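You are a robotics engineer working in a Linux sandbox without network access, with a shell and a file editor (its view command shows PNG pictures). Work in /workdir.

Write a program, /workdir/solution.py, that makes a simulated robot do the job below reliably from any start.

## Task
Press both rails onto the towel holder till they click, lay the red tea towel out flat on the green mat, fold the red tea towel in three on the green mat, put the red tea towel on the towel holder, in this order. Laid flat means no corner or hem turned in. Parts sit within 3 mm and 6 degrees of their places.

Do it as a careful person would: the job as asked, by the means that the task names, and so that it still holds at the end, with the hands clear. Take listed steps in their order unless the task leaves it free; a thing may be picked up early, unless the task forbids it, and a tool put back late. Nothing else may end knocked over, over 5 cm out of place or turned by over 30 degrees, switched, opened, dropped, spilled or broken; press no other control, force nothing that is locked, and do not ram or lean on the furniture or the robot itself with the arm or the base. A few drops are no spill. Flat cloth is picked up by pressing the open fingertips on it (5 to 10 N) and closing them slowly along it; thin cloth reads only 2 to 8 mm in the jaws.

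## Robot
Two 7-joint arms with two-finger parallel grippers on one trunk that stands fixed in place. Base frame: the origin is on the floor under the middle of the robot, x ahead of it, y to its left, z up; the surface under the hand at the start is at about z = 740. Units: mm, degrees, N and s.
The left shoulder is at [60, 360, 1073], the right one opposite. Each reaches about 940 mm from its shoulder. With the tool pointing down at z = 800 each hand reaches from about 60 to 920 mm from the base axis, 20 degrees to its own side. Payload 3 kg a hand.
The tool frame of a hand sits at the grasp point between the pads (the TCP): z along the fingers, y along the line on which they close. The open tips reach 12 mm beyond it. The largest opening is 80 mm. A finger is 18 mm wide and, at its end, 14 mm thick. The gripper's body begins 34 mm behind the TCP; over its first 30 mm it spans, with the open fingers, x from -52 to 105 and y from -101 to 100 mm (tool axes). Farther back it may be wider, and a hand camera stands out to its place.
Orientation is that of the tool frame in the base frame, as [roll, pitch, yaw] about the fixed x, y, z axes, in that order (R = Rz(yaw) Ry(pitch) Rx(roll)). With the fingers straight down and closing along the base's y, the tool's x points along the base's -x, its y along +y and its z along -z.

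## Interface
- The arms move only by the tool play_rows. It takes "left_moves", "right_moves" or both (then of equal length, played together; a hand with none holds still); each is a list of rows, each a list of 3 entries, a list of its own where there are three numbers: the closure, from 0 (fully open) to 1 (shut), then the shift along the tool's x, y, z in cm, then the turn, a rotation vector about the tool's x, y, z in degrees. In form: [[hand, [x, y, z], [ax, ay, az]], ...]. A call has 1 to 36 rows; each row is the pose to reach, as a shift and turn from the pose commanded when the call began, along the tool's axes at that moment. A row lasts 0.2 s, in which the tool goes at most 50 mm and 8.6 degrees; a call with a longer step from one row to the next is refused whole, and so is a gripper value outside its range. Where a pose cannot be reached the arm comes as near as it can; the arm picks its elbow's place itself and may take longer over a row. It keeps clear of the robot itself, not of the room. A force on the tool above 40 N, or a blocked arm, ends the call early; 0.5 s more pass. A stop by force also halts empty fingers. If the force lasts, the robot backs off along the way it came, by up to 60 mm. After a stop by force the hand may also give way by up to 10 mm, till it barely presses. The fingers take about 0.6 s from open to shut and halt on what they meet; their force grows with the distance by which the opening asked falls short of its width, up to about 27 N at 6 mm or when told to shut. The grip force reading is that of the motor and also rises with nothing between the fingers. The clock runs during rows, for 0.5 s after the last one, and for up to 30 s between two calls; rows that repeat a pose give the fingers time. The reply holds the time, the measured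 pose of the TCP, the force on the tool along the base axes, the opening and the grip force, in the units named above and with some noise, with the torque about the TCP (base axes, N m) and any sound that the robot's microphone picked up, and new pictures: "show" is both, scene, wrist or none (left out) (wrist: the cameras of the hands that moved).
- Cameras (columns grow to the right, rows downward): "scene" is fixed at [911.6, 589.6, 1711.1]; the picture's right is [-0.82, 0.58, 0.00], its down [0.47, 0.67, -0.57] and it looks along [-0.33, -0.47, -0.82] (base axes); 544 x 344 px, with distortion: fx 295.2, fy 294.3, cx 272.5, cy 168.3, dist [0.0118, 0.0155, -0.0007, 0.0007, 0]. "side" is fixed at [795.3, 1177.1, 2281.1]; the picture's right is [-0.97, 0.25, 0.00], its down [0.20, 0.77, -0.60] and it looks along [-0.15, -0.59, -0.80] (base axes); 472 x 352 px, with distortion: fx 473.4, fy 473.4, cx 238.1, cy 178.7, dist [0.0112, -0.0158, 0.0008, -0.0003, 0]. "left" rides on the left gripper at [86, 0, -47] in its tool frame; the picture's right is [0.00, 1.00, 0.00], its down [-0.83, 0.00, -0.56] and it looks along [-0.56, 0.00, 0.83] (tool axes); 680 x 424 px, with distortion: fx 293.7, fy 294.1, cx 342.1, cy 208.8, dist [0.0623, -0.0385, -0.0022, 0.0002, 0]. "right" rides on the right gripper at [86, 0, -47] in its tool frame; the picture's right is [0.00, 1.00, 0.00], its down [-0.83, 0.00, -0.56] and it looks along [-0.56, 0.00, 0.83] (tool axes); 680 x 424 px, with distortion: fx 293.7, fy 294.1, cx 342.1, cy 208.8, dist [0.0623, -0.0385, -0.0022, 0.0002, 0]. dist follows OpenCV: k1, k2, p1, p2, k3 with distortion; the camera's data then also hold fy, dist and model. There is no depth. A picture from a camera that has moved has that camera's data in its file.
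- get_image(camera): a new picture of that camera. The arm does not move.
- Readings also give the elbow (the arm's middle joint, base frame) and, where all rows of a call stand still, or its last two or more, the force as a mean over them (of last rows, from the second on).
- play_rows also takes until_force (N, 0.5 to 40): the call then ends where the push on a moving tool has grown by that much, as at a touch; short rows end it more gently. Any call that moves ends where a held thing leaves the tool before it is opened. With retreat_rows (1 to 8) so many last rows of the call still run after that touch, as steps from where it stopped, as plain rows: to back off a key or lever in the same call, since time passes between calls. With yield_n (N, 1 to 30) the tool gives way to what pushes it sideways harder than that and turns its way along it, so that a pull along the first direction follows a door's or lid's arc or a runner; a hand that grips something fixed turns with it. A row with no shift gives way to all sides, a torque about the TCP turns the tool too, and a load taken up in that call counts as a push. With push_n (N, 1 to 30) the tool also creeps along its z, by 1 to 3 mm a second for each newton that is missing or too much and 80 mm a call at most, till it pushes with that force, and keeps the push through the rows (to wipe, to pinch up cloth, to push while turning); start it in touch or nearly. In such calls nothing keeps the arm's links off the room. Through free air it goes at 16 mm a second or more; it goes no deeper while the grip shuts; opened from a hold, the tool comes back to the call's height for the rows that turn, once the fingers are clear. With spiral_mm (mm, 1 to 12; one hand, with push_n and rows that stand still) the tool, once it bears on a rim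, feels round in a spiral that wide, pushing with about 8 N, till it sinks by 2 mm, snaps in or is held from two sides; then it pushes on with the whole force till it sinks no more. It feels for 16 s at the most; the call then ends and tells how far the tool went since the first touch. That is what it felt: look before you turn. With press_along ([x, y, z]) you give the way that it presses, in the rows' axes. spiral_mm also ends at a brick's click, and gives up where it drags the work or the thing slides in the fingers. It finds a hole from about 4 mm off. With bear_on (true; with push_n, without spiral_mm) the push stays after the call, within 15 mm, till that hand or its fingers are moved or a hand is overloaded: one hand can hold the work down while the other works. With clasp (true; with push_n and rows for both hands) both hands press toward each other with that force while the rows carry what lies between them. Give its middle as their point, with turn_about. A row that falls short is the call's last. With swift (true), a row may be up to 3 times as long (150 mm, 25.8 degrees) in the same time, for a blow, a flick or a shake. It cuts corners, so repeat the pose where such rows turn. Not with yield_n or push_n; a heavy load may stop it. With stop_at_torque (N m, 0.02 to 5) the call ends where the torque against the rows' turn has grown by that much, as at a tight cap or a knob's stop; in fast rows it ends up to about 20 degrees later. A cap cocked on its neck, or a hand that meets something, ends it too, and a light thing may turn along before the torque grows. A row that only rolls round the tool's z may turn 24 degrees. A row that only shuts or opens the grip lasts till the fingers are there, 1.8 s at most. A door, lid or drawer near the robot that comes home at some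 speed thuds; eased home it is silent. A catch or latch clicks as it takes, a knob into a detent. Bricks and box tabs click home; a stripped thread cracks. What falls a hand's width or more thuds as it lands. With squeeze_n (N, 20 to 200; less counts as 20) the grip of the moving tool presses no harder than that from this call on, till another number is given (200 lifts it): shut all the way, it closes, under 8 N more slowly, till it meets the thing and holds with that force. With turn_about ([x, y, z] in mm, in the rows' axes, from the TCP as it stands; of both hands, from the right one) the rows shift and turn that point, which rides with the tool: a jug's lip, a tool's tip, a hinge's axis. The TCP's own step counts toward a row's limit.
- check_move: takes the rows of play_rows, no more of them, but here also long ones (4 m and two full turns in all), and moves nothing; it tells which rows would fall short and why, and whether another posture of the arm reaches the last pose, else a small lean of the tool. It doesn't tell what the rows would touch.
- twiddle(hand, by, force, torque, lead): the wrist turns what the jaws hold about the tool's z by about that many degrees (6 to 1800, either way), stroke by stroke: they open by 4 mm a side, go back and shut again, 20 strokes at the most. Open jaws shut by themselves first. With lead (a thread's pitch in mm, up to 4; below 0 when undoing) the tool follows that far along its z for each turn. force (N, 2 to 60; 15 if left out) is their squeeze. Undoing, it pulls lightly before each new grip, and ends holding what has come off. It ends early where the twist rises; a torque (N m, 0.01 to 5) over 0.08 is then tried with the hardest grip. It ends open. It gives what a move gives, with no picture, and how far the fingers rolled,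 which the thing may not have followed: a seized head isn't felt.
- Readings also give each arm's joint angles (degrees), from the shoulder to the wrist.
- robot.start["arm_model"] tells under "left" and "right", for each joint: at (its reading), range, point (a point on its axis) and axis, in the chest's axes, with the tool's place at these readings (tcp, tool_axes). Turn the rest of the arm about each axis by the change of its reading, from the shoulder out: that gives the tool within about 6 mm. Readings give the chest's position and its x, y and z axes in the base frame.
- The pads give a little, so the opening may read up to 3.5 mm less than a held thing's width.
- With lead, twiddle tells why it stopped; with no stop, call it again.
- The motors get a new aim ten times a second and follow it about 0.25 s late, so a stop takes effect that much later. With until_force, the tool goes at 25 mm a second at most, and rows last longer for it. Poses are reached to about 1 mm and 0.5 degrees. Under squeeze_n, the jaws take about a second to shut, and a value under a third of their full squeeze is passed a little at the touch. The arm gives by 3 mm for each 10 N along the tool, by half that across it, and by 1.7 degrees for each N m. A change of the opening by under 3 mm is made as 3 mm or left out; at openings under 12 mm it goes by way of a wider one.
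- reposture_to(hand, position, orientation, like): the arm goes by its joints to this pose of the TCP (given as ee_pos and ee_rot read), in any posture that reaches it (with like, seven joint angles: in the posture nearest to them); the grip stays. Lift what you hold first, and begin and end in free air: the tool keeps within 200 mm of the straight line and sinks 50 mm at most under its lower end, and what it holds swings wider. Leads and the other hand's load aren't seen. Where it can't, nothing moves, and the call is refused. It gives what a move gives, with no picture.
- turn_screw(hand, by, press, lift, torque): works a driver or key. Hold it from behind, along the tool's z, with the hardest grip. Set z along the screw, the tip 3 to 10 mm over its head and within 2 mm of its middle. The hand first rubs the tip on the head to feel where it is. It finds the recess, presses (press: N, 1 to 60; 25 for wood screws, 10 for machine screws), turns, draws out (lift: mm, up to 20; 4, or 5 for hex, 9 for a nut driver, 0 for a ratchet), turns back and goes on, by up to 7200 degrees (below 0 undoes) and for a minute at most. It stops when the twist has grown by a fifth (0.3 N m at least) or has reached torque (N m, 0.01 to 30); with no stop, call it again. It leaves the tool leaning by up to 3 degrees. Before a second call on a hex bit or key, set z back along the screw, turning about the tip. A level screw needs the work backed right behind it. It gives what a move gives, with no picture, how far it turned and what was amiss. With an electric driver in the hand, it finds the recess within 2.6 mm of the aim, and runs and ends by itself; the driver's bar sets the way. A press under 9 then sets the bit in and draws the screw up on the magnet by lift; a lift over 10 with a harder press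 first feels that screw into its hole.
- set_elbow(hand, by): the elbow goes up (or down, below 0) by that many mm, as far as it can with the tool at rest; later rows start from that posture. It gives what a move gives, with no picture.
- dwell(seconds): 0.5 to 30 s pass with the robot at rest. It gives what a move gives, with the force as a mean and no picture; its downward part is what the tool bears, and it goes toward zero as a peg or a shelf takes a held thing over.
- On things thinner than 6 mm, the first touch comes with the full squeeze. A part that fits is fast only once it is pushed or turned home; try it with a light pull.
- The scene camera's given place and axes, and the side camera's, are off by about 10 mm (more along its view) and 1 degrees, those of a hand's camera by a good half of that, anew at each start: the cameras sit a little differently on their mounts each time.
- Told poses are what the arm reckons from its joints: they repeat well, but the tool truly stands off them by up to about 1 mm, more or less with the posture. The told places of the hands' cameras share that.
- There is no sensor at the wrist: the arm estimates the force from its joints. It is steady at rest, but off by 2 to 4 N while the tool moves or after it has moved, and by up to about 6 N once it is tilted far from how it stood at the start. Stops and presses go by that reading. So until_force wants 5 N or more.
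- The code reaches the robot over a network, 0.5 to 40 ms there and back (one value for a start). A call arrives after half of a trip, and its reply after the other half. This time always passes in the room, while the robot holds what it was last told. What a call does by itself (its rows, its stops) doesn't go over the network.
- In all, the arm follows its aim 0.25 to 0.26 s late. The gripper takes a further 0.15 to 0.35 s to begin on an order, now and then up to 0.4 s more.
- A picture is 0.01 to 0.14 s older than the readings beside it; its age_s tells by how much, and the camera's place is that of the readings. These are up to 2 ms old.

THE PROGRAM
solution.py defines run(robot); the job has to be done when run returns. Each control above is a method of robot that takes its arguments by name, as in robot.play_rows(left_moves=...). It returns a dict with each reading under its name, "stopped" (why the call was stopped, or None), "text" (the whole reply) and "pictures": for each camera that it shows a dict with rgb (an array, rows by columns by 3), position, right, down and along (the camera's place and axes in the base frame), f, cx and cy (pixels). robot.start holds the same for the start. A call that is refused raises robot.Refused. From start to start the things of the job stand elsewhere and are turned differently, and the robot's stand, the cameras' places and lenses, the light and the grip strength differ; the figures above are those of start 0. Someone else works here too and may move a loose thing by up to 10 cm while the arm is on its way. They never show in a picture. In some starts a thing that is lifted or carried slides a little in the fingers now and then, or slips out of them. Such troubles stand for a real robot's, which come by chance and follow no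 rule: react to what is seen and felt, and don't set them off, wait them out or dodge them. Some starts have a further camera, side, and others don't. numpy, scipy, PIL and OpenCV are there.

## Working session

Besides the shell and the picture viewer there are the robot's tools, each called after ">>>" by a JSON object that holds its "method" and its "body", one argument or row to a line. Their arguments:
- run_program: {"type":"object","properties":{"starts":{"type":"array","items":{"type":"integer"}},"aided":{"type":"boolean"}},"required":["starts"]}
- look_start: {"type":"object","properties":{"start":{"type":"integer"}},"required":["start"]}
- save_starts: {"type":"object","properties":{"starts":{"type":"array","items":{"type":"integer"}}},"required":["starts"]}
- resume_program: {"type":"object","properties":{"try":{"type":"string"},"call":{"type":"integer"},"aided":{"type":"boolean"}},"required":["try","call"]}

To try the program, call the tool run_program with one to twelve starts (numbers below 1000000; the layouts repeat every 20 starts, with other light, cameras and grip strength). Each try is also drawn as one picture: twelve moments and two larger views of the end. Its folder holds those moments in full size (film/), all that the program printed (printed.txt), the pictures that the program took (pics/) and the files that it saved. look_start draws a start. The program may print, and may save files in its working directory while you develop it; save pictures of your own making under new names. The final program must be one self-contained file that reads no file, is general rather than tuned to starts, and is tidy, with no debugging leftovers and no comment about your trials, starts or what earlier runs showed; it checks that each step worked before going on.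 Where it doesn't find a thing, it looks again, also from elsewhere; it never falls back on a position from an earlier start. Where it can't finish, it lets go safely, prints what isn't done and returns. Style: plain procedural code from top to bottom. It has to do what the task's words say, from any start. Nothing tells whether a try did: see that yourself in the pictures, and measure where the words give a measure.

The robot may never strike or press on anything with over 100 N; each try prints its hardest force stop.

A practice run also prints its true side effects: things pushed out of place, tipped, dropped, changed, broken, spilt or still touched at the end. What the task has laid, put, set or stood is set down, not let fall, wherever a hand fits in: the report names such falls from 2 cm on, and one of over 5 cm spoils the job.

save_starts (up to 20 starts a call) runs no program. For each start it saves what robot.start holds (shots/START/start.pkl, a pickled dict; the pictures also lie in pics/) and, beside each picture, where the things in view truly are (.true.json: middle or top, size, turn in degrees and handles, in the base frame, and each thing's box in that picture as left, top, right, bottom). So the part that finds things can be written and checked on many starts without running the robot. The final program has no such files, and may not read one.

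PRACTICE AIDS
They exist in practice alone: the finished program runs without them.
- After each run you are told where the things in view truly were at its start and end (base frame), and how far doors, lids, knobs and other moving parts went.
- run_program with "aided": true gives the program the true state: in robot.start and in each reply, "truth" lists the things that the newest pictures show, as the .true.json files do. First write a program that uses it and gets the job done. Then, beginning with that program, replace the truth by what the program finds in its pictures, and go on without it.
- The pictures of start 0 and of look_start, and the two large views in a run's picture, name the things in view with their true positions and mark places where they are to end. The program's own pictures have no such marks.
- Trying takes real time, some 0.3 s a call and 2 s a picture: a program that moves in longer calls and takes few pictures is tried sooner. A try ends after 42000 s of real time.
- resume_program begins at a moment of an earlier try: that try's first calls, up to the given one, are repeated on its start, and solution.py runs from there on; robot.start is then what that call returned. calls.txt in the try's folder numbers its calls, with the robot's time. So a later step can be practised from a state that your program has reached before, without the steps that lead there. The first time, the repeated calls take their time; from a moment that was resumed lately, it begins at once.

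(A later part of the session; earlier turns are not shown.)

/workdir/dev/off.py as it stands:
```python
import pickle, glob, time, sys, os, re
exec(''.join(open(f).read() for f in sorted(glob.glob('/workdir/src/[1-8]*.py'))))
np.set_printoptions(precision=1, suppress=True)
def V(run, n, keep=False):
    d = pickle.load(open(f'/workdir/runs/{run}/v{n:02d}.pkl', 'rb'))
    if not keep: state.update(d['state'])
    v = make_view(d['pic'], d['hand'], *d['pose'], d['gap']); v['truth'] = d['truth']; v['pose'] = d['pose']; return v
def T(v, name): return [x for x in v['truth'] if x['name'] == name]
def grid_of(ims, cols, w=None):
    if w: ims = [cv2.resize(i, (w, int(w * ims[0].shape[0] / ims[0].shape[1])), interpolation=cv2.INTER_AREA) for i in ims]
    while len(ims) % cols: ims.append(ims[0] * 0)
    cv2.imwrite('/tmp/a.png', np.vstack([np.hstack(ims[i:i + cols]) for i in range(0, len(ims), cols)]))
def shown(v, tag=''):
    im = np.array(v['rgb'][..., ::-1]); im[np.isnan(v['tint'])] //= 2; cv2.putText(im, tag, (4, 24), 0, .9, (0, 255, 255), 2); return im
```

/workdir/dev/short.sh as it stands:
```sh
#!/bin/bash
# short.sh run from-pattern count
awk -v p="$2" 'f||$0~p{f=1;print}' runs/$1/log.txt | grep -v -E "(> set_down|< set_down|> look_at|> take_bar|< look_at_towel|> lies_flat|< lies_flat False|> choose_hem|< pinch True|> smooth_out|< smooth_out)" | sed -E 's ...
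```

```bash
cd /workdir; dev/short.sh 020_start21 "look_at_towel" 30; echo; dev/short.sh 020_start23 "look_at_towel" 50; echo; awk '$1>545' runs/020_start27/log.txt | head -40 | cut -c1-260
```

```text
 83.5 310 photo v14 left call 55 0.25
 85.6 317 photo v15 left call 57 0.25
 85.6 317 < choose_hem None w 13.7 14.1
 85.6 317 > shake_out (T0.23 0)
 85.6 317 > grip_tip (left T0.23 [0.5, -0.9])
 85.6 317 > pinch ({left:([561.2, 339.2] -18.6)})
 96.0 397 ! call 60 {'push_n': 8} l [562.6, 339.8, 754.9] F[-1.5, 3.5, 8.0] w7.4 miss 2 []
 96.9 407 < grip_tip True w 5.5 14.1
 96.9 407 > hang_and_trail (left)
 105.0 490 < hang_and_trail [540.0, -27.4] w 5.5 14.1
 110.4 524 photo v16 left call 67 0.32
 112.0 529 photo v17 left call 69 0.32
 112.0 529 > grip_tip (left T0.30 [0.0, -1.0])
 112.0 529 > pinch ({left:([499.7, 169.7] 16.4)})
 122.3 597 ! call 72 {'push_n': 8} l [500.9, 170.6, 754.7] F[-1.2, 1.2, 8.2] w3.0 miss 1 []
 123.3 606 < grip_tip True w 3.0 14.1
 123.3 606 > hang_and_trail (left)
 130.9 669 < hang_and_trail [540.0, -27.4] w 3.0 14.1
 134.1 692 photo v18 right call 77 0.41
 134.1 692 > grip_tip (right T0.37 [0.0, -1.0])
 134.1 692 > pinch ({right:([573.2, 129.2] 65.6)})
 144.8 788 ! call 80 {'push_n': 8} r [574.1, 130.6, 755.1] F[-1.1, 0.8, 8.8] w4.0 miss 1 []
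 145.8 798 ! call 81 {} r [574.3, 128.8, 762.0] F[-0.4, 0.9, 0.1] w3.6 miss 5 []
 145.8 798 < grip_tip True w 3.0 3.6
 145.8 798 > hang_and_lay ({left:0 right:59.9} 250 280 [748.7, 125.2] 1)
 145.8 798 > hang ({left:0 right:59.9} [398.7, 125.2] 1070.0 250)
 152.5 859 ! call 83 {'until_force': 5} l [398.7, 373.2, 1070.2] F[-0.7, -1.0, 2.3] w3.0 r [398.6, -122.6, 1070.0] F[0.6, 1.3, 0.3] w0.0 miss 2 stopped in row 15 (right hand): the held thing left the tool; the 
 152.5 859 < hang None w 3.0 0.0
 152.5 859 < hang_and_lay False w 3.0 0.0
 152.5 859 < shake_out None w 3.0 0.0

 83.2 309 photo v15 left call 59 0.22
 85.3 316 photo v16 left call 61 0.22
 85.3 316 < choose_hem None w 14.0 14.0
 85.3 316 > shake_out (T0.20 0)
 85.3 316 > grip_tip (left T0.20 [0.6, -0.8])
 85.3 316 > pinch ({left:([426.1, 402.8] -14.6)})
 93.1 374 ! call 64 {'push_n': 8} l [426.1, 402.6, 755.7] F[0.8, -0.6, 3.3] w5.5 miss 0 []
 94.0 385 < grip_tip True w 5.5 14.0
 94.0 385 > hang_and_trail (left)
 102.3 477 < hang_and_trail [430.1, -27.1] w 5.3 14.0
 108.0 508 photo v17 left call 71 0.3
 109.6 513 photo v18 left call 73 0.3
 109.6 513 > grip_tip (left T0.28 [0.0, -1.0])
 109.6 513 > pinch ({left:([403.6, 168.8] -62.2)})
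 117.3 562 ! call 76 {'push_n': 8} l [405.4, 167.8, 756.0] F[-0.7, -1.4, 8.6] w3.0 miss 2 []
 118.2 570 < grip_tip True w 3.0 14.0
 118.2 570 > hang_and_trail (left)
 126.3 640 < hang_and_trail [430.1, -27.1] w 2.8 14.0
 129.2 664 photo v19 right call 81 0.39
 129.2 664 > grip_tip (right T0.35 [0.0, -1.0])
 129.2 664 > pinch ({right:([402.1, 158.3] 87.7)})
 140.4 760 ! call 84 {'push_n': 8} r [402.0, 159.2, 755.5] F[-2.8, -0.3, 8.7] w4.6 miss 1 []
 141.3 770 < grip_tip True w 2.8 4.6
 141.3 770 > hang_and_lay ({left:0 right:92.8} 250 280 [660.0, 125.8] 1)
 141.3 770 > hang ({left:0 right:92.8} [310.0, 125.8] 1070.0 250)
 146.2 822 ! call 87 {'until_force': 5} l [310.6, 312.7, 1070.1] F[0.7, -0.4, 0.8] w3.0 r [310.7, -61.9, 1070.7] F[-2.2, 1.0, -0.3] w4.4 miss 63 c []
 146.2 822 < hang 184.3 w 3.0 4.4
 149.8 861 < hang_and_lay True w 3.0 4.6
 149.8 861 < shake_out None w 3.0 4.6
 157.0 910 photo v20 left call 92 0.36
 158.7 916 photo v21 left call 94 0.36
 158.7 916 < choose_hem None w 13.8 13.6
 158.7 916 > shake_out (T0.34 1)
 158.7 916 > grip_tip (left T0.34 [-0.3, -1.0])
 158.7 916 > pinch ({left:([652.6, -54.7] -108.5)})
 171.2 1019 ! call 97 {'push_n': 8} l [653.6, -55.4, 755.2] F[-1.3, 0.0, 8.2] w3.9 miss 1 []
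 172.1 1030 < grip_tip True w 3.2 13.6
 172.1 1030 > hang_and_trail (left)
 181.6 1124 < hang_and_trail [430.1, -27.1] w 3.2 13.6
 187.2 1152 photo v22 left call 104 0.36
 188.8 1157 photo v23 left call 106 0.36
 188.8 1157 > grip_tip (left T0.34 [0.0, -1.0])
 188.8 1157 > pinch ({left:([372.1, 125.3] -36.0)})
 196.1 1203 ! call 109 {'push_n': 8} l [372.1, 124.9, 754.5] F[1.0, -1.0, 3.7] w10.6 miss 1 []
 197.0 1212 < grip_tip True w 10.6 13.6
 197.0 1212 > hang_and_trail (left)
 205.4 1283 < hang_and_trail [430.1, -27.1] w 10.8 13.6
 208.2 1309 photo v24 right call 114 0.38
 208.2 1309 > grip_tip (right T0.36 [0.0, -1.0])
 208.2 1310 > pinch ({right:([408.1, 84.8] 85.3)})

 545.2 4347     < smooth_out None w 61.7 61.9
 545.2 4347   < lay_by_hem [440.1, 61.6] w 61.7 61.9
 545.2 4347   > look_at_towel ([585.8, 86.6])
 549.7 4359     ! call 220 {} l [570.2, 127.8, 1062.6] F[2.0, -0.9, -1.0] w14.2 r [409.8, -304.1, 1003.5] F[0.9, 3.5, 1.2] w14.4 miss 99 stopped in row 20 (right hand): the arm was blocked; the commanded pose is now the measure []
 549.7 4360     photo v32 left call 221 0.9 [[439, 308, 741], [664, 270, 755], [687, -78, 741], [426, -134, 750]]
 549.7 4360   < look_at_towel {xy:[560.0, 75.8] opened:0.84 cut_off:True} w 14.2 14.4
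 549.7 4360   > lies_flat ()
 549.7 4360   < lies_flat False w 14.2 14.4
 549.7 4360   > choose_hem ([440.1, 61.6] 1)
 549.7 4360   < choose_hem {length:450.0 span:345.9 inward:[-1.0, -0.1] clean:False exposed:1.00 grips:{left:{spot:([671.8, 238.6] 23.9) turn:0.00 astray:3.2 away:[0.4, -0.9]} right:{spot:([680.8, -19.4] 4.7) turn:0.00 astray:0.96 away:[-0.1, 1.0]}}} w 14.2 14
 549.7 4360   > lay_by_hem ({length:450.0 span:345.9 inward:[-1.0, -0.1] clean:False exposed:1.00 grips:{left:{spot:([671.8, 238.6] 23.9) turn:0.00 astray:3.2 away:[0.4, -0.9]} right:{spot:([680.8,
 549.7 4360     > pinch ({left:([671.8, 238.6] 23.9) right:([680.8, -19.4] 4.7)} {left:[11.3, -25.6] right:[-2.3, 27.9]})
 561.3 4444       ! call 224 {'push_n': 8} l [685.2, 212.4, 753.8] F[0.3, -1.8, 7.7] w3.1 r [680.0, 8.7, 753.1] F[-0.2, 2.4, 9.2] w3.1 miss 3  []
 562.3 4454       ! call 225 {} l [683.4, 213.1, 759.6] F[0.9, -0.1, 0.6] w2.9 r [678.3, 8.6, 759.4] F[2.2, 3.0, -0.2] w3.1 miss 6  []
 562.3 4454     < pinch True w 2.9 3.1
 562.3 4454     > hang_and_lay ({left:0.00 right:0.00} 180 270 [680.1, 61.6] 1.00)
 562.3 4454       > hang ({left:0.00 right:0.00} [340.1, 61.6] 1060.0 180)
 568.7 4520         ! call 227 {'until_force': 5} l [338.9, 174.1, 1059.0] F[2.4, -1.3, -0.6] w2.9 r [341.7, -45.2, 1058.6] F[0.5, 3.1, -1.6] w2.9 miss 73  ['right hand out of reach, approached as far as the arm can: row 2 (row 2: joint 5, 6 at its end (1 is a
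 568.7 4520       < hang 109.7 w 2.9 2.9
 569.9 4530       ! call 228 {} l [372.2, 171.4, 1017.4] F[0.1, -1.6, -1.2] w2.9 r [347.4, -48.3, 1035.6] F[0.6, 2.7, -1.1] w2.9 miss 435  ['right hand out of reach, approached as far as the arm can: row 3 (row 3: joint 5, 6 at its end (1 is at the shoulder); 
 569.9 4530     < hang_and_lay True w 2.9 2.9
 569.9 4530     > smooth_out ({left:[0.0, 1.0] right:[0.0, -1.0]})
 572.4 4548       ! call 229 {'push_n': 5} l [372.4, 208.7, 1006.0] F[0.9, 0.1, 0.3] w61.9 r [354.3, -80.6, 1021.2] F[-1.1, 1.6, -1.0] w61.9 miss 16  []
 574.0 4552       ! call 230 {} l [372.4, 208.4, 1046.9] F[0.5, 0.4, -0.2] w61.9 r [353.3, -80.2, 1040.7] F[0.0, 1.6, -3.2] w61.9 miss 61  ['right hand out of reach, approached as far as the arm can: row 5 (row 5: joint 5, 6 at its end (1 is at the shoulder); 
 574.0 4552     < smooth_out None w 61.9 61.9
 574.0 4552   < lay_by_hem [680.1, 61.6] w 61.9 61.9
 574.0 4552   > look_at_towel ([585.8, 86.6])
 575.5 4556     ! call 231 {} l [404.1, 215.9, 1057.7] F[1.8, -0.7, 1.4] w14.2 r [370.8, -109.0, 1038.9] F[-1.5, 2.6, -0.8] w13.7 miss 263  ['right hand out of reach, approached as far as the arm can: row 2 (row 2: joint 5, 6 at its end (1 is at the shoulder);
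 575.5 4557     photo v33 left call 232 0.31 [[363, 71, 8], [254, 52, 10], [419, 59, 1], [521, 299, 2]]
 576.5 4560     ! call 233 {} l [427.7, 200.4, 1067.7] F[0.1, -0.2, -0.5] w14.2 r [371.2, -118.5, 1038.4] F[-0.5, 1.0, -1.1] w13.7 miss 254  ['right hand out of reach, approached as far as the arm can: row 2 (row 2: joint 5, 6 at its end (1 is at the shoulder)
 576.5 4561     photo v34 left call 234 0.31 [[363, 71, 8], [254, 52, 10], [419, 59, 1], [521, 299, 2]]
 578.2 4566     ! call 235 {} l [460.5, 238.3, 1078.9] F[1.5, -0.5, -1.6] w14.2 r [371.1, -131.8, 1037.4] F[0.3, 2.9, -0.3] w13.7 miss 241  ['right hand out of reach, approached as far as the arm can: row 2 (row 2: joint 5, 6 at its end (1 is at the shoulder);
 578.2 4567     photo v35 left call 236 0.31 [[363, 71, 8], [254, 52, 10], [419, 59, 1], [521, 299, 2]]
 579.0 4569     ! call 237 {} l [453.2, 268.7, 1076.4] F[2.2, -2.7, 1.7] w14.2 r [372.8, -133.4, 1036.4] F[-0.6, 2.3, -1.0] w13.7 miss 310  ['right hand out of reach, approached as far as the arm can: row 1 (row 1: joint 5, 6 at its end (1 is at the shoulder);
 579.0 4571     photo v36 right call 238 0.31 [[363, 71, 8], [254, 52, 10], [419, 59, 1], [521, 299, 2]]
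 579.0 4571   < look_at_towel None w 14.2 13.7
 579.0 4571   > slide_holder ([582.9, -302.8] 150.9)
 579.0 4571     > take_bar (right {xy:[632.5, -292.9] z:795.1 yaw:151.1 feet:[-0.5, -0.9] support:0.97} 0 -28.9 793.0)
 580.0 4573       ! call 239 {} r [405.0, -152.6, 1015.4] F[2.0, 1.2, 0.0] w43.6 miss 297  ['right hand out of reach, approached as far as the arm can: row 2 (row 2: joint 5, 6 at its end (1 is at the shoulder); short by 42.0 mm and 5.0 degree']
 580.0 4574       photo v37 right call 240 0.31 [[363, 71, 8], [254, 52, 10], [419, 59, 1], [521, 299, 2]]
```

```bash
cd /workdir; dev/short.sh 020_start26 "survey" 110 170 | grep -v photo
```

```text
 0.0 0 > survey ()
 9.6 32 < survey True w 13.9 13.7
 13.7 45 < look_at_holder True w 13.9 13.7
 13.7 45 > mount_rail ({xy:[580.9, -379.6] z:791.3 yaw:96.5 feet:[-1.0, -0.1] support:1.06} 1)
 21.4 69 < take_bar True w 13.9 18.0
 24.7 90 ! call 19 {'until_force': 6} r [517.7, -386.2, 806.2] F[3.3, -1.4, -5.1] w17.2 miss 37 []
 26.8 103 ! call 21 {'until_force': 6} r [516.5, -386.6, 806.0] F[4.0, 0.9, -4.1] w17.2 miss 37 []
 28.8 115 ! call 23 {'until_force': 6} r [518.0, -388.1, 805.5] F[-1.2, -1.9, -1.1] w17.2 miss 37 []
 30.8 125 ! call 25 {'until_force': 6} r [518.3, -384.2, 805.6] F[-0.9, -2.8, -2.1] w17.2 miss 37 []
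 32.9 137 ! call 27 {'until_force': 6} r [517.7, -388.6, 805.6] F[1.0, -2.2, -2.6] w17.2 miss 37 []
 34.9 148 ! call 29 {'until_force': 6} r [517.5, -386.1, 805.4] F[-0.8, 0.6, -1.7] w17.2 miss 36 []
 37.0 160 ! call 31 {'until_force': 6} r [518.4, -386.8, 805.3] F[-1.3, -2.9, 0.0] w17.2 miss 36 []
 39.0 171 ! call 33 {'until_force': 6} r [515.5, -384.3, 805.2] F[2.6, -1.4, -4.5] w17.2 miss 36 []
 41.1 182 ! call 35 {'until_force': 6} r [519.5, -388.9, 805.4] F[0.5, -1.3, -1.5] w17.2 miss 36 []
 43.1 192 ! call 37 {'until_force': 6} r [519.9, -385.0, 805.4] F[-0.8, -0.3, -4.6] w17.2 miss 36 []
 45.2 204 ! call 39 {'until_force': 6} r [516.6, -387.5, 805.0] F[2.0, 0.6, -2.8] w17.2 miss 36 []
 47.4 215 ! call 41 {'until_force': 6} r [515.0, -386.4, 804.9] F[1.4, 1.0, -4.2] w17.2 miss 36 []
 49.4 226 ! call 43 {'until_force': 6} r [520.0, -387.2, 805.3] F[-1.0, 0.4, -1.6] w17.2 miss 36 []
 51.4 235 ! call 45 {'until_force': 6} r [517.4, -383.1, 805.1] F[0.5, -3.0, -1.2] w17.2 miss 36 []
 53.5 246 ! call 47 {'until_force': 6} r [518.1, -389.6, 805.0] F[1.3, 0.1, -4.4] w17.2 miss 36 []
 56.0 257 ! call 49 {'until_force': 6} r [567.9, -380.8, 805.1] F[-0.3, -2.6, -2.6] w17.2 miss 36 []
 58.2 264 < mount_rail False w 13.9 44.2
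 61.3 273 < look_at_holder True w 13.9 14.2
 61.3 273 > mount_rail ({xy:[565.9, -381.2] z:791.2 yaw:96.3 feet:[-1.0, -0.1] support:1.06} 1)
 68.8 296 < take_bar True w 13.9 18.0
 72.9 316 ! call 61 {'until_force': 6} r [502.5, -391.0, 788.2] F[-1.7, 0.3, -0.8] w18.0 miss 19 []
 72.9 316 > press_home (0)
 74.8 328 ! call 62 {'push_n': 22} r [503.2, -391.0, 786.7] F[-5.7, -2.0, 23.0] w18.0 miss 2 ['heard: snap']
 74.8 328 < press_home True w 13.9 18.0
 77.9 341 ! call 64 {} r [502.3, -390.9, 846.5] F[1.3, -1.7, -4.8] w43.9 miss 10 []
 77.9 341 < mount_rail True w 13.9 43.9
 81.2 352 < look_at_holder True w 13.9 13.9
 81.2 352 > mount_rail ({xy:[637.7, -375.1] z:791.9 yaw:96.0 feet:[-1.0, -0.1] support:1.01} -1)
 89.0 377 < take_bar True w 13.9 18.0
 92.5 393 ! call 74 {'until_force': 6} r [700.1, -370.4, 800.5] F[-0.6, -2.5, -2.5] w18.0 miss 32 []
 94.7 403 ! call 76 {'until_force': 6} r [698.8, -370.0, 800.4] F[-0.3, -3.6, -1.3] w18.0 miss 31 []
 97.1 414 ! call 78 {'until_force': 6} r [702.1, -368.7, 798.8] F[0.3, -1.7, -6.0] w18.0 miss 30 []
 99.4 424 ! call 80 {'until_force': 6} r [700.1, -368.9, 800.3] F[0.1, -0.5, -2.3] w18.0 miss 31 []
 101.7 434 ! call 82 {'until_force': 6} r [700.3, -371.1, 800.3] F[0.2, -2.8, -2.0] w18.0 miss 31 []
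 103.9 446 ! call 84 {'until_force': 6} r [699.7, -369.8, 800.2] F[1.2, -1.8, -1.1] w18.0 miss 31 []
 106.2 458 ! call 86 {'until_force': 6} r [700.3, -369.6, 799.9] F[0.3, -3.2, -1.9] w18.0 miss 31 []
 108.5 469 ! call 88 {'until_force': 6} r [698.5, -368.9, 800.2] F[-0.3, -1.0, -1.9] w18.0 miss 31 []
 110.8 481 ! call 90 {'until_force': 6} r [702.0, -371.0, 800.0] F[-0.2, -1.3, -0.4] w18.0 miss 31 []
 113.1 492 ! call 92 {'until_force': 6} r [702.0, -368.5, 798.9] F[0.7, -0.9, -3.2] w18.0 miss 30 []
 115.3 501 ! call 94 {'until_force': 6} r [698.5, -370.8, 800.7] F[0.5, -2.4, -3.8] w18.0 miss 32 []
 117.7 511 ! call 96 {'until_force': 6} r [697.5, -370.2, 800.0] F[1.7, 1.2, -1.4] w18.0 miss 31 []
 120.0 521 ! call 98 {'until_force': 6} r [703.3, -369.2, 799.9] F[1.4, -2.4, -0.8] w18.0 miss 31 []
 122.1 532 ! call 100 {'until_force': 6} r [700.0, -367.2, 805.0] F[1.1, -1.2, -3.2] w17.2 miss 36 []
 124.2 543 ! call 102 {'until_force': 6} r [700.8, -370.9, 804.9] F[0.3, 1.4, -3.3] w17.2 miss 36 []
 126.6 556 ! call 104 {'until_force': 6} r [651.1, -376.7, 805.0] F[1.2, -0.1, -2.3] w17.2 miss 36 []
 129.1 565 < mount_rail False w 13.9 44.2
 140.7 600 < look_at_holder True w 13.9 14.2
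 140.7 600 > mount_rail ({xy:[651.1, -378.0] z:792.8 yaw:95.1 feet:[-1.0, -0.1] support:1.04} -1)
 148.2 620 < take_bar True w 13.9 18.1
 151.5 633 ! call 122 {'until_force': 6} r [651.1, -378.4, 798.3] F[-0.5, 0.3, -3.0] w18.0 miss 29 []
 153.9 642 ! call 124 {'until_force': 6} r [650.2, -378.9, 796.9] F[3.6, -1.7, -4.5] w18.0 miss 28 []
 156.4 651 ! call 126 {'until_force': 6} r [652.3, -378.8, 798.7] F[0.2, -0.7, -1.7] w18.0 miss 30 []
 158.7 661 ! call 128 {'until_force': 6} r [651.1, -376.4, 798.9] F[1.8, -0.7, -1.0] w18.0 miss 30 []
 161.2 674 ! call 130 {'until_force': 6} r [651.7, -379.6, 798.3] F[-0.1, -0.9, -2.1] w18.0 miss 29 []
 163.5 685 ! call 132 {'until_force': 6} r [651.2, -379.4, 798.2] F[1.7, 0.0, -2.9] w18.0 miss 29 []
 165.9 695 ! call 134 {'until_force': 6} r [650.7, -378.6, 798.8] F[1.1, -0.6, -2.9] w18.0 miss 30 []
 168.2 705 ! call 136 {'until_force': 6} r [649.8, -377.0, 798.8] F[-1.2, -3.6, -2.5] w18.0 miss 30 []
 170.6 715 ! call 138 {'until_force': 6} r [652.9, -380.2, 798.9] F[0.6, -1.4, -2.5] w18.0 miss 30 []
 172.9 725 ! call 140 {'until_force': 6} r [652.6, -376.3, 799.1] F[-1.3, -0.8, -3.2] w18.0 miss 30 []
 175.2 736 ! call 142 {'until_force': 6} r [650.0, -380.8, 801.6] F[-0.5, -0.7, -1.7] w18.0 miss 33 []
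 177.4 747 ! call 144 {'until_force': 6} r [648.1, -378.9, 801.8] F[-1.1, -1.5, -2.5] w18.0 miss 33 []
 179.7 758 ! call 146 {'until_force': 6} r [654.3, -377.4, 801.5] F[-1.2, -1.9, -0.6] w18.0 miss 33 []
 181.8 769 ! call 148 {'until_force': 6} r [651.2, -375.6, 801.5] F[-1.0, 0.1, -1.8] w18.0 miss 33 []
 184.4 781 ! call 150 {'until_force': 6} r [652.1, -381.6, 795.3] F[1.0, -0.3, -3.5] w18.0 miss 26 []
 185.8 787 ! call 151 {} r [600.2, -383.8, 808.9] F[1.7, -0.8, -2.6] w0.0 miss 1 stopped in row 4 (right hand): the held thing left the tool; the commanded pose is now th
 187.9 794 ! call 152 {'until_force': 6} r [600.1, -383.6, 784.5] F[1.4, -1.4, -1.8] w0.0 miss 16 []
 190.1 801 < mount_rail False w 13.9 43.9
 193.2 810 < look_at_holder True w 13.9 13.9
 193.2 810 > stand_up ({xy:[597.3, -382.5] z:762.0 yaw:95.8 feet:[1.0, 0.1] support:0.94})
 200.0 832 ! call 160 {'until_force': 10} r [607.5, -475.8, 766.3] F[-0.1, -1.3, -2.7] w43.9 miss 4 []
 201.8 838 < take_bar False w 13.9 43.9
 201.8 838 < stand_up None w 13.9 43.9
 205.2 849 < look_at_holder True w 13.9 13.9
 205.2 849 > stand_up ({xy:[597.5, -382.6] z:761.6 yaw:95.9 feet:[1.0, 0.1] support:0.99})
 211.8 870 ! call 168 {'until_force': 10} r [608.5, -477.3, 766.4] F[-0.8, -1.4, -0.3] w43.9 miss 5 []
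 213.6 877 < take_bar False w 13.9 43.9
 213.6 877 < stand_up None w 13.9 43.9
 216.9 888 < look_at_holder True w 13.9 13.9
 216.9 888 > stand_up ({xy:[597.2, -382.2] z:761.7 yaw:95.8 feet:[1.0, 0.1] support:0.99})
 223.8 911 ! call 176 {'until_force': 10} r [607.7, -476.6, 766.2] F[-0.4, -1.3, -2.7] w43.9 miss 5 []
 225.6 917 < take_bar False w 13.9 43.9
 225.6 917 < stand_up None w 13.9 43.9
```

```bash
cd /workdir; awk '$1>208' runs/020_start23/log.txt | head -22 | cut -c1-240; for s in 22 24 38 33 30 25 20; do echo "== $s"; grep -nE "blocked|exceed|above|joint|elbow" runs/020_start$s/log.txt | cut -c1-330 | head -7; done
```

```text
 208.2 1309     photo v24 right call 114 0.38 [[447, 70, 741], [404, 184, 741], [458, 472, 766], [424, 298, 741]]
 208.2 1309     > grip_tip (right {xy:[394.0, 270.8] opened:0.36 cut_off:True} [0.0, -1.0])
 208.2 1310       > pinch ({right:([408.1, 84.8] 85.3)})
 219.4 1401         ! call 117 {'push_n': 8} r [408.8, 85.3, 754.2] F[-3.1, 0.5, 9.0] w3.5 miss 1  []
 220.3 1411       < pinch True w 10.8 3.2
 220.3 1411     < grip_tip True w 10.8 3.2
 220.3 1411     > hang_and_lay ({left:0 right:88.6} 250 280 [660.0, 125.8] 1)
 220.3 1411       > hang ({left:0 right:88.6} [310.0, 125.8] 1070.0 250)
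 223.6 1445         ! call 119 {} l [310.3, 326.7, 1071.0] F[0.5, -1.0, -1.2] w10.8 r [310.3, -71.4, 1070.8] F[-2.5, 0.7, 0.2] w3.2 miss 2 stopped in row 12 (right hand): the arm was blocked (forearm on something outside); the co []
 223.6 1445       < hang None w 10.8 3.2
 223.6 1445     < hang_and_lay False w 10.8 3.2
 223.6 1445   < shake_out None w 10.8 3.2
 225.7 1469   ! call 120 {} l [311.2, 325.9, 767.9] F[-0.3, 0.6, 1.0] w10.8 miss 1 stopped in row 7 (right hand): the held thing left the tool; the commanded pose is now the []
 229.0 1489   ! call 122 {} l [311.5, 326.4, 793.0] F[-1.1, -0.6, 0.9] w60.0 r [308.4, -69.1, 1100.6] F[-4.4, 1.7, 1.4] w60.3 miss 45 stopped in row 3 (right hand): the arm was blocked (forearm on something outside); the com []
 229.0 1489   > look_at_towel ([490.1, 85.8])
 229.8 1492     ! call 123 {} l [311.6, 326.3, 794.4] F[0.6, 0.5, 2.2] w60.0 r [308.9, -69.2, 1097.7] F[-2.1, 0.6, -0.7] w60.3 miss 480 stopped in row 2 (right hand): the arm was blocked (forearm on something outside); the com []
 231.1 1496     ! elbow right [309.7, -70.2, 1098.4] [153.0, -521.1, 1340.9] [67.0, -476.0, 1378.2]
 231.1 1497     photo v25 left call 125 0.4 [[355, 471, 1], [206, 637, 12], [243, 310, 15], [300, 236, 1]]
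 233.4 1504     ! call 126 {} l [415.5, 246.6, 930.0] F[-0.5, -0.1, 1.0] w14.3 r [378.4, -151.4, 1087.3] F[-2.3, 1.5, 0.1] w14.5 miss 308 stopped in row 9 (right hand): the arm was blocked (forearm on something outside); the com []
 233.4 1505     photo v26 left call 127 0.4 [[355, 471, 1], [206, 637, 12], [243, 310, 15], [300, 236, 1]]
 235.1 1511     ! call 128 {} l [417.8, 249.9, 934.0] F[0.2, 0.3, 0.9] w14.3 r [378.8, -155.0, 1084.6] F[-1.6, 0.6, -0.5] w14.5 miss 261 stopped in row 2 (right hand): the arm was blocked (forearm on something outside); the com []
 235.1 1512     photo v27 left call 129 0.4 [[355, 471, 1], [206, 637, 12], [243, 310, 15], [300, 236, 1]]
== 22
48:  86.1  322     ! elbow left [401.4, 479.6, 1060.1] [-35.0, 537.0, 1330.8] [-27.1, 436.8, 1378.0]
163: 239.6  982         ! elbow left [536.5, 68.0, 850.5] [130.0, 116.8, 1280.1] [183.1, 192.8, 1324.9]
205: 325.7 1777     ! elbow right [399.5, -370.3, 1060.0] [-5.0, -550.1, 1329.9] [-25.8, -438.8, 1378.2]
214: 332.9 1815       ! call 186 {'push_n': 8} l [734.4, -58.2, 755.3] F[0.4, -2.6, 1.9] w59.6 r [440.8, -73.2, 754.4] F[-0.2, 2.2, 3.2] w60.3 miss 27 stopped in row 4 (right hand): the arm was blocked; the commanded pose is now the measured []
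217: 336.4 1842   ! call 189 {} l [734.3, -59.2, 767.5] F[-1.0, -3.0, -0.2] w60.0 r [440.8, -73.2, 766.3] F[0.4, 2.2, 0.1] w60.3 miss 70 stopped in row 2 (left hand): the arm was blocked (arm near the other arm); the commanded  []
219: 342.2 1863     ! elbow right [399.6, -370.0, 1060.0] [-14.2, -512.0, 1351.7] [-25.0, -439.1, 1378.2]
229: 349.3 1887       ! elbow right [733.6, -66.3, 849.8] [372.2, -396.9, 1160.9] [343.8, -305.0, 1224.8]
== 24
== 38
143: 152.9  607       ! elbow right [429.2, -465.7, 1027.4] [-67.0, -473.2, 1352.0] [-53.9, -391.0, 1378.0]
334: 477.1 3487     ! elbow left [498.8, -13.1, 1133.0] [282.8, 358.9, 1312.0] [197.0, 270.9, 1355.9]
377: 558.8 4121     ! elbow right [400.2, -370.3, 1059.7] [4.1, -175.1, 1337.1] [-22.1, -294.0, 1382.1]
421: 630.0 4645     ! elbow right [400.4, -369.9, 1059.8] [-1.0, -555.9, 1327.0] [-24.9, -411.0, 1384.1]
431: 638.4 4687       ! call 290 {'push_n': 8} l [405.7, 129.3, 755.6] F[0.1, 0.4, 0.1] w59.8 r [658.1, 94.2, 754.7] F[-1.1, 0.4, 0.2] w60.5 miss 25 stopped in row 4 (right hand): the arm was blocked (forearm on the other arm); the command []
== 33
100: 135.8  703         ! elbow right [440.7, 104.4, 849.9] [316.1, -296.0, 1265.0] [246.0, -232.0, 1309.1]
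314: 452.4 3502     ! elbow right [399.0, -370.0, 1060.5] [7.9, -159.1, 1325.0] [-24.1, -290.0, 1381.1]
323: 456.5 3516       ! elbow right [640.9, -113.0, 851.1] [332.0, -414.9, 1244.9] [319.1, -379.9, 1270.1]
328: 468.3 3663         ! call 212 {} l [536.1, 119.7, 902.0] F[-2.2, 0.7, -2.6] w3.1 r [539.3, -89.3, 900.1] F[-0.5, 0.9, -0.4] w2.5 miss 291 stopped in row 11 (right hand): the arm was blocked; the commanded pose is now the measure []
332: 468.8 3670   ! call 213 {} l [537.0, 119.1, 901.0] F[-0.3, 1.7, -2.8] w3.1 miss 133 stopped in row 1 (right hand): the arm was blocked; the commanded pose is now the measured []
334: 476.7 3727     ! call 217 {} l [544.2, 162.1, 997.4] F[-0.5, 0.5, -3.4] w14.5 r [512.8, -174.6, 887.5] F[-0.4, 0.7, -0.3] w13.9 miss 284 stopped in row 6 (right hand): the arm was blocked; the commanded pose is now the measured []
335: 478.5 3733     ! elbow right [512.8, -174.4, 887.2] [264.0, -551.9, 1240.0] [202.0, -377.2, 1366.9]
== 30
176: 291.2 2206         ! elbow right [447.0, 98.8, 850.9] [321.0, -304.9, 1261.0] [228.9, -219.0, 1314.0]
290: 500.5 4142     ! elbow right [400.6, -369.6, 1060.4] [38.0, -102.0, 1270.9] [-20.0, -270.0, 1377.1]
311: 534.1 4409     ! elbow right [399.4, -370.7, 1059.3] [-4.9, -202.0, 1350.9] [-21.1, -274.8, 1378.1]
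332: 575.5 4740     ! elbow right [400.0, -369.7, 1060.6] [6.0, -162.0, 1326.9] [-25.0, -302.0, 1382.9]
341: 581.2 4759       ! elbow right [416.1, 79.4, 799.7] [369.0, -370.0, 1177.2] [369.0, -370.0, 1177.2]
355: 611.7 5031     ! elbow right [399.4, -369.1, 1060.4] [-12.0, -527.0, 1345.2] [-26.9, -431.0, 1380.1]
== 25
339: 584.7 5013       ! elbow left [691.1, 144.7, 851.1] [342.9, 438.2, 1216.0] [317.0, 342.0, 1272.9]
== 20
343: 539.5 4365         ! elbow right [436.3, 173.4, 849.8] [320.1, -247.0, 1236.0] [248.1, -191.9, 1280.0]
406: 628.8 5143       ! elbow left [491.8, 178.1, 1132.8] [99.0, 175.2, 1339.9] [110.0, 276.1, 1384.8]
461: 724.8 5882       ! elbow left [695.7, 152.1, 850.4] [345.1, 447.1, 1207.1] [316.8, 336.0, 1274.0]
471: 752.9 6082     ! elbow right [400.2, -369.7, 1060.2] [-6.8, -208.2, 1353.9] [-19.9, -273.1, 1377.0]
492: 789.7 6308     ! elbow right [400.9, -370.4, 1059.7] [-0.1, -183.0, 1341.1] [-26.1, -329.0, 1387.2]
```

```bash
cd /workdir; dev/short.sh 020_start35 "survey" 50 200 | grep -v photo; head -c 1500 runs/020_start35/calls.txt
```

```text
 0.0 0 > survey ()
 9.3 32 < survey True w 13.9 13.6
 12.8 43 < look_at_holder True w 13.9 13.6
 12.8 43 > mount_rail ({xy:[446.8, -451.8] z:790.6 yaw:176.2 feet:[-0.1, -1.0] support:1.06} 1)
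 20.7 67 < take_bar True w 13.9 18.1
 24.0 84 ! call 19 {'until_force': 6} r [441.5, -516.4, 807.0] F[0.1, 0.1, -0.8] w0.0 miss 38 []
 26.4 91 < mount_rail False w 13.9 44.1
 31.2 108 < look_at_holder True w 13.9 14.1
 31.2 108 > mount_rail ({xy:[451.9, -378.5] z:789.8 yaw:176.2 feet:[-0.1, -1.0] support:1.04} -1)
 38.7 130 < take_bar True w 13.9 18.1
 42.9 149 ! call 33 {'until_force': 6} r [456.1, -316.2, 787.7] F[0.9, -0.1, 0.8] w18.1 miss 19 []
 42.9 149 > press_home (0)
 44.8 160 ! call 34 {'push_n': 22} r [456.0, -316.1, 786.4] F[-3.8, 0.9, 21.0] w18.1 miss 1 ['heard: snap']
 44.8 160 < press_home True w 13.9 18.1
 47.9 171 ! call 36 {} r [455.4, -316.4, 847.3] F[-1.4, 0.2, -2.4] w44.0 miss 9 []
 47.9 171 < mount_rail True w 13.9 44.0
 52.9 187 < look_at_holder True w 13.9 14.0
 52.9 187 > stand_up ({xy:[434.2, -566.5] z:744.6 yaw:178.0 feet:[-0.0, -1.0]})
 56.4 196 ! call 41 {} r [347.6, -550.8, 894.8] F[0.5, 4.2, 1.3] w44.0 miss 18 stopped in row 13 (right hand): the force on the tool passed its limit at 71 N (the readin []
 57.3 200 ! call 43 {} r [346.7, -551.0, 885.2] F[1.0, 4.1, -1.1] w44.0 miss 104 stopped in row 2 (right hand): the force on the tool passed its limit at 40 N (the reading []
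 58.4 203 ! call 44 {'until_force': 10} r [347.0, -551.6, 883.8] F[-0.7, 2.1, 1.2] w44.0 miss 131 []
 60.2 208 < take_bar False w 13.9 44.0
 60.2 208 < stand_up None w 13.9 44.0
 65.0 224 < look_at_holder True w 13.9 14.0
 65.0 224 > stand_up ({xy:[434.4, -566.8] z:744.6 yaw:178.0 feet:[-0.0, -1.0]})
 68.8 233 ! call 51 {} r [347.5, -551.6, 892.8] F[1.6, 4.0, 1.2] w44.0 miss 16 stopped in row 13 (right hand): the force on the tool passed its limit at 82 N (the readin []
 69.8 237 ! call 53 {} r [347.5, -551.1, 873.8] F[-2.0, 3.9, 0.5] w44.0 miss 93 stopped in row 2 (right hand): the force on the tool passed its limit at 40 N (the reading []
 70.8 240 ! call 54 {'until_force': 10} r [347.8, -551.8, 870.0] F[-1.1, 1.1, 0.7] w44.0 miss 117 stopped in row 2 (right hand): the force on the tool passed its limit at 40 N (the reading []
 72.6 245 < take_bar False w 13.9 44.0
 72.6 245 < stand_up None w 13.9 44.0
 77.3 261 < look_at_holder True w 13.9 14.0
1 1.6 s play_rows
2 1.6 s get_image
3 1.6 s get_image
4 5.3 s play_rows
5 5.4 s get_image
6 5.4 s get_image
7 9.3 s play_rows
8 9.3 s get_image
9 9.4 s get_image
10 12.8 s play_rows
11 12.8 s get_image
12 16.5 s play_rows
13 16.5 s get_image
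14 17.5 s play_rows
15 19.1 s play_rows
16 20.7 s play_rows
17 22.0 s play_rows
18 23.1 s play_rows
19 24.0 s play_rows
20 25.3 s play_rows
21 26.4 s play_rows
22 29.6 s play_rows
23 29.6 s get_image
24 31.2 s play_rows
25 31.2 s get_image
26 34.8 s play_rows
27 34.9 s get_image
28 35.8 s play_rows
29 37.5 s play_rows
30 38.7 s play_rows
31 40.0 s play_rows
32 41.1 s play_rows
33 42.9 s play_rows
34 44.8 s play_rows
35 46.8 s play_rows
36 47.9 s play_rows
37 51.2 s play_rows
38 51.2 s get_image
39 52.9 s play_rows
40 52.9 s get_image
41 56.4 s play_rows
42 56.5 s get_image
43 57.3 s play_rows
44 58.4 s play_rows
45 59.1 s play_rows
46 60.2 s play_rows
47 63.3 s play_rows
48 63.3 s get_image
49 65.0 s play_rows
50 65.0 s get_image
51 68.8 s play_rows
52 68.8 s get_image
53 69.8 s play_rows
54 70.8 s play_rows
55 71.5 s play_rows
56 72.6 s play_rows
57 75.7 s play_rows
58 75.7 s get_image
59 77.3 s play_rows
60 77.4 s get_image
61 80.9 s play_rows
62 80.9 s get_image
63 81.9 s play_rows
64 82.9 s play_rows
65 83.6 s play_rows
66 84.7 s play_rows
67 87.9 s play_rows
68 87.9 s get_image
69 89.5 s play_rows
70 89.5 s get_image
71 93.0 s play_rows
72 93.0 s get_image
73 93.8 s play_rows
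74 95.0 s play_rows
75 95.7 s play_rows
76 96.9 s play_row
```

```bash
cd /workdir; grep -m3 "call 19" runs/020_start35/log.txt runs/020_start26/log.txt | cut -c1-330; cat > /tmp/t2.py <<'EOF'
exec(open('/workdir/dev/off.py').read())
for r,ns in (('020_start26',range(7,20)),('020_start35',range(7,13))):
    for n in ns:
        v=V(r,n); print(r,n,[(t['name'][:9],t['centre'],t['yaw'],t['tilt']) for t in v['truth'] if t['name'] in('side rail','towel holder') and 'centre' in t])
grid_of([shown(V(r,n),r[-2:]+':'+str(n)) for r,n in [('020_start26',7),('020_start26',8),('020_start26',9),('020_start26',11),('020_start26',13),('020_start26',14),('020_start26',15),('020_start26',16),('020_start26',18),('020_start35',7),('020_start35',9),('020_start35',12)]],3,520)
EOF
python3 /tmp/t2.py
```

```text
runs/020_start35/log.txt:  24.0   84       ! call 19 {'until_force': 6} r [441.5, -516.4, 807.0] F[0.1, 0.1, -0.8] w0.0 miss 38 stopped in row 2 (right hand): the force on the tool changed by as much as was asked; the  []
runs/020_start26/log.txt:  24.7   90       ! call 19 {'until_force': 6} r [517.7, -386.2, 806.2] F[3.3, -1.4, -5.1] w17.2 miss 37 stopped in row 2 (right hand): the force on the tool changed by as much as was asked; the  []
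runs/020_start26/log.txt: 256.4 1022     photo v26 right call 194 0.23 [[651, 249, 741], [679, 159, 764], [536, 316, 742], [695, 393, 741]]
runs/020_start26/log.txt: 259.7 1032       photo v27 right call 196 0.23 [[651, 249, 741], [679, 159, 764], [536, 316, 742], [695, 393, 741]]
020_start26 7 [('towel hol', [619.0, -375.0, 754.0], 7.0, 0), ('side rail', [654.0, -371.0, 778.0], 7.0, 0), ('side rail', [583.0, -379.0, 778.0], 7.0, 0)]
020_start26 8 [('towel hol', [619.0, -375.0, 754.0], 7.0, 0), ('side rail', [654.0, -371.0, 778.0], 7.0, 0), ('side rail', [583.0, -379.0, 778.0], 7.0, 0)]
020_start26 9 [('towel hol', [602.0, -380.0, 754.0], 7.0, 0), ('side rail', [639.0, -375.0, 778.0], 7.0, 0), ('side rail', [568.0, -381.0, 778.0], 7.0, 0)]
020_start26 10 [('towel hol', [602.0, -380.0, 754.0], 7.0, 0), ('side rail', [639.0, -375.0, 778.0], 7.0, 0), ('side rail', [568.0, -381.0, 778.0], 7.0, 0)]
020_start26 11 [('towel hol', [602.0, -380.0, 754.0], 6.0, 0), ('side rail', [639.0, -375.0, 778.0], 6.0, 0), ('side rail', [503.0, -391.0, 778.0], 6.0, 0)]
020_start26 12 [('towel hol', [602.0, -380.0, 754.0], 6.0, 0), ('side rail', [639.0, -375.0, 778.0], 6.0, 0), ('side rail', [503.0, -391.0, 778.0], 6.0, 0)]
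020_start26 13 [('towel hol', [553.0, -388.0, 754.0], 6.0, 0), ('side rail', [652.0, -378.0, 779.0], 6.0, 0), ('side rail', [453.0, -398.0, 778.0], 6.0, 0)]
020_start26 14 [('towel hol', [553.0, -388.0, 754.0], 6.0, 0), ('side rail', [652.0, -378.0, 779.0], 6.0, 0), ('side rail', [453.0, -398.0, 778.0], 6.0, 0)]
020_start26 15 [('towel hol', [553.0, -388.0, 754.0], 6.0, 0), ('side rail', [652.0, -378.0, 779.0], 6.0, 0), ('side rail', [453.0, -398.0, 778.0], 6.0, 0)]
020_start26 16 [('towel hol', [553.0, -388.0, 754.0], 6.0, 0), ('side rail', [652.0, -378.0, 779.0], 6.0, 0), ('side rail', [453.0, -398.0, 778.0], 6.0, 0)]
020_start26 17 [('towel hol', [553.0, -388.0, 754.0], 6.0, 0), ('side rail', [652.0, -378.0, 779.0], 6.0, 0), ('side rail', [453.0, -398.0, 778.0], 6.0, 0)]
020_start26 18 [('towel hol', [552.0, -389.0, 754.0], 5.0, 0), ('side rail', [613.0, -380.0, 763.0], -174.0, 90), ('side rail', [453.0, -398.0, 778.0], 5.0, 0)]
020_start26 19 [('towel hol', [552.0, -389.0, 754.0], 5.0, 0), ('side rail', [613.0, -380.0, 763.0], -174.0, 90), ('side rail', [453.0, -398.0, 778.0], 5.0, 0)]
020_start35 7 [('towel hol', [449.0, -415.0, 754.0], 86.0, 0), ('side rail', [452.0, -379.0, 778.0], 86.0, 0), ('side rail', [447.0, -451.0, 778.0], 86.0, 0)]
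020_start35 8 [('towel hol', [449.0, -415.0, 754.0], 86.0, 0), ('side rail', [452.0, -379.0, 778.0], 86.0, 0), ('side rail', [447.0, -451.0, 778.0], 86.0, 0)]
020_start35 9 [('towel hol', [449.0, -415.0, 754.0], 86.0, 0), ('side rail', [452.0, -379.0, 778.0], 86.0, 0), ('side rail', [435.0, -579.0, 749.0], -92.0, 90)]
020_start35 10 [('towel hol', [449.0, -415.0, 754.0], 86.0, 0), ('side rail', [452.0, -379.0, 778.0], 86.0, 0), ('side rail', [435.0, -579.0, 749.0], -92.0, 90)]
020_start35 11 [('towel hol', [449.0, -415.0, 754.0], 86.0, 0), ('side rail', [452.0, -379.0, 778.0], 86.0, 0), ('side rail', [435.0, -579.0, 749.0], -92.0, 90)]
020_start35 12 [('towel hol', [449.0, -416.0, 754.0], 86.0, 0), ('side rail', [455.0, -316.0, 778.0], 86.0, 0), ('side rail', [435.0, -579.0, 749.0], -92.0, 90)]
```

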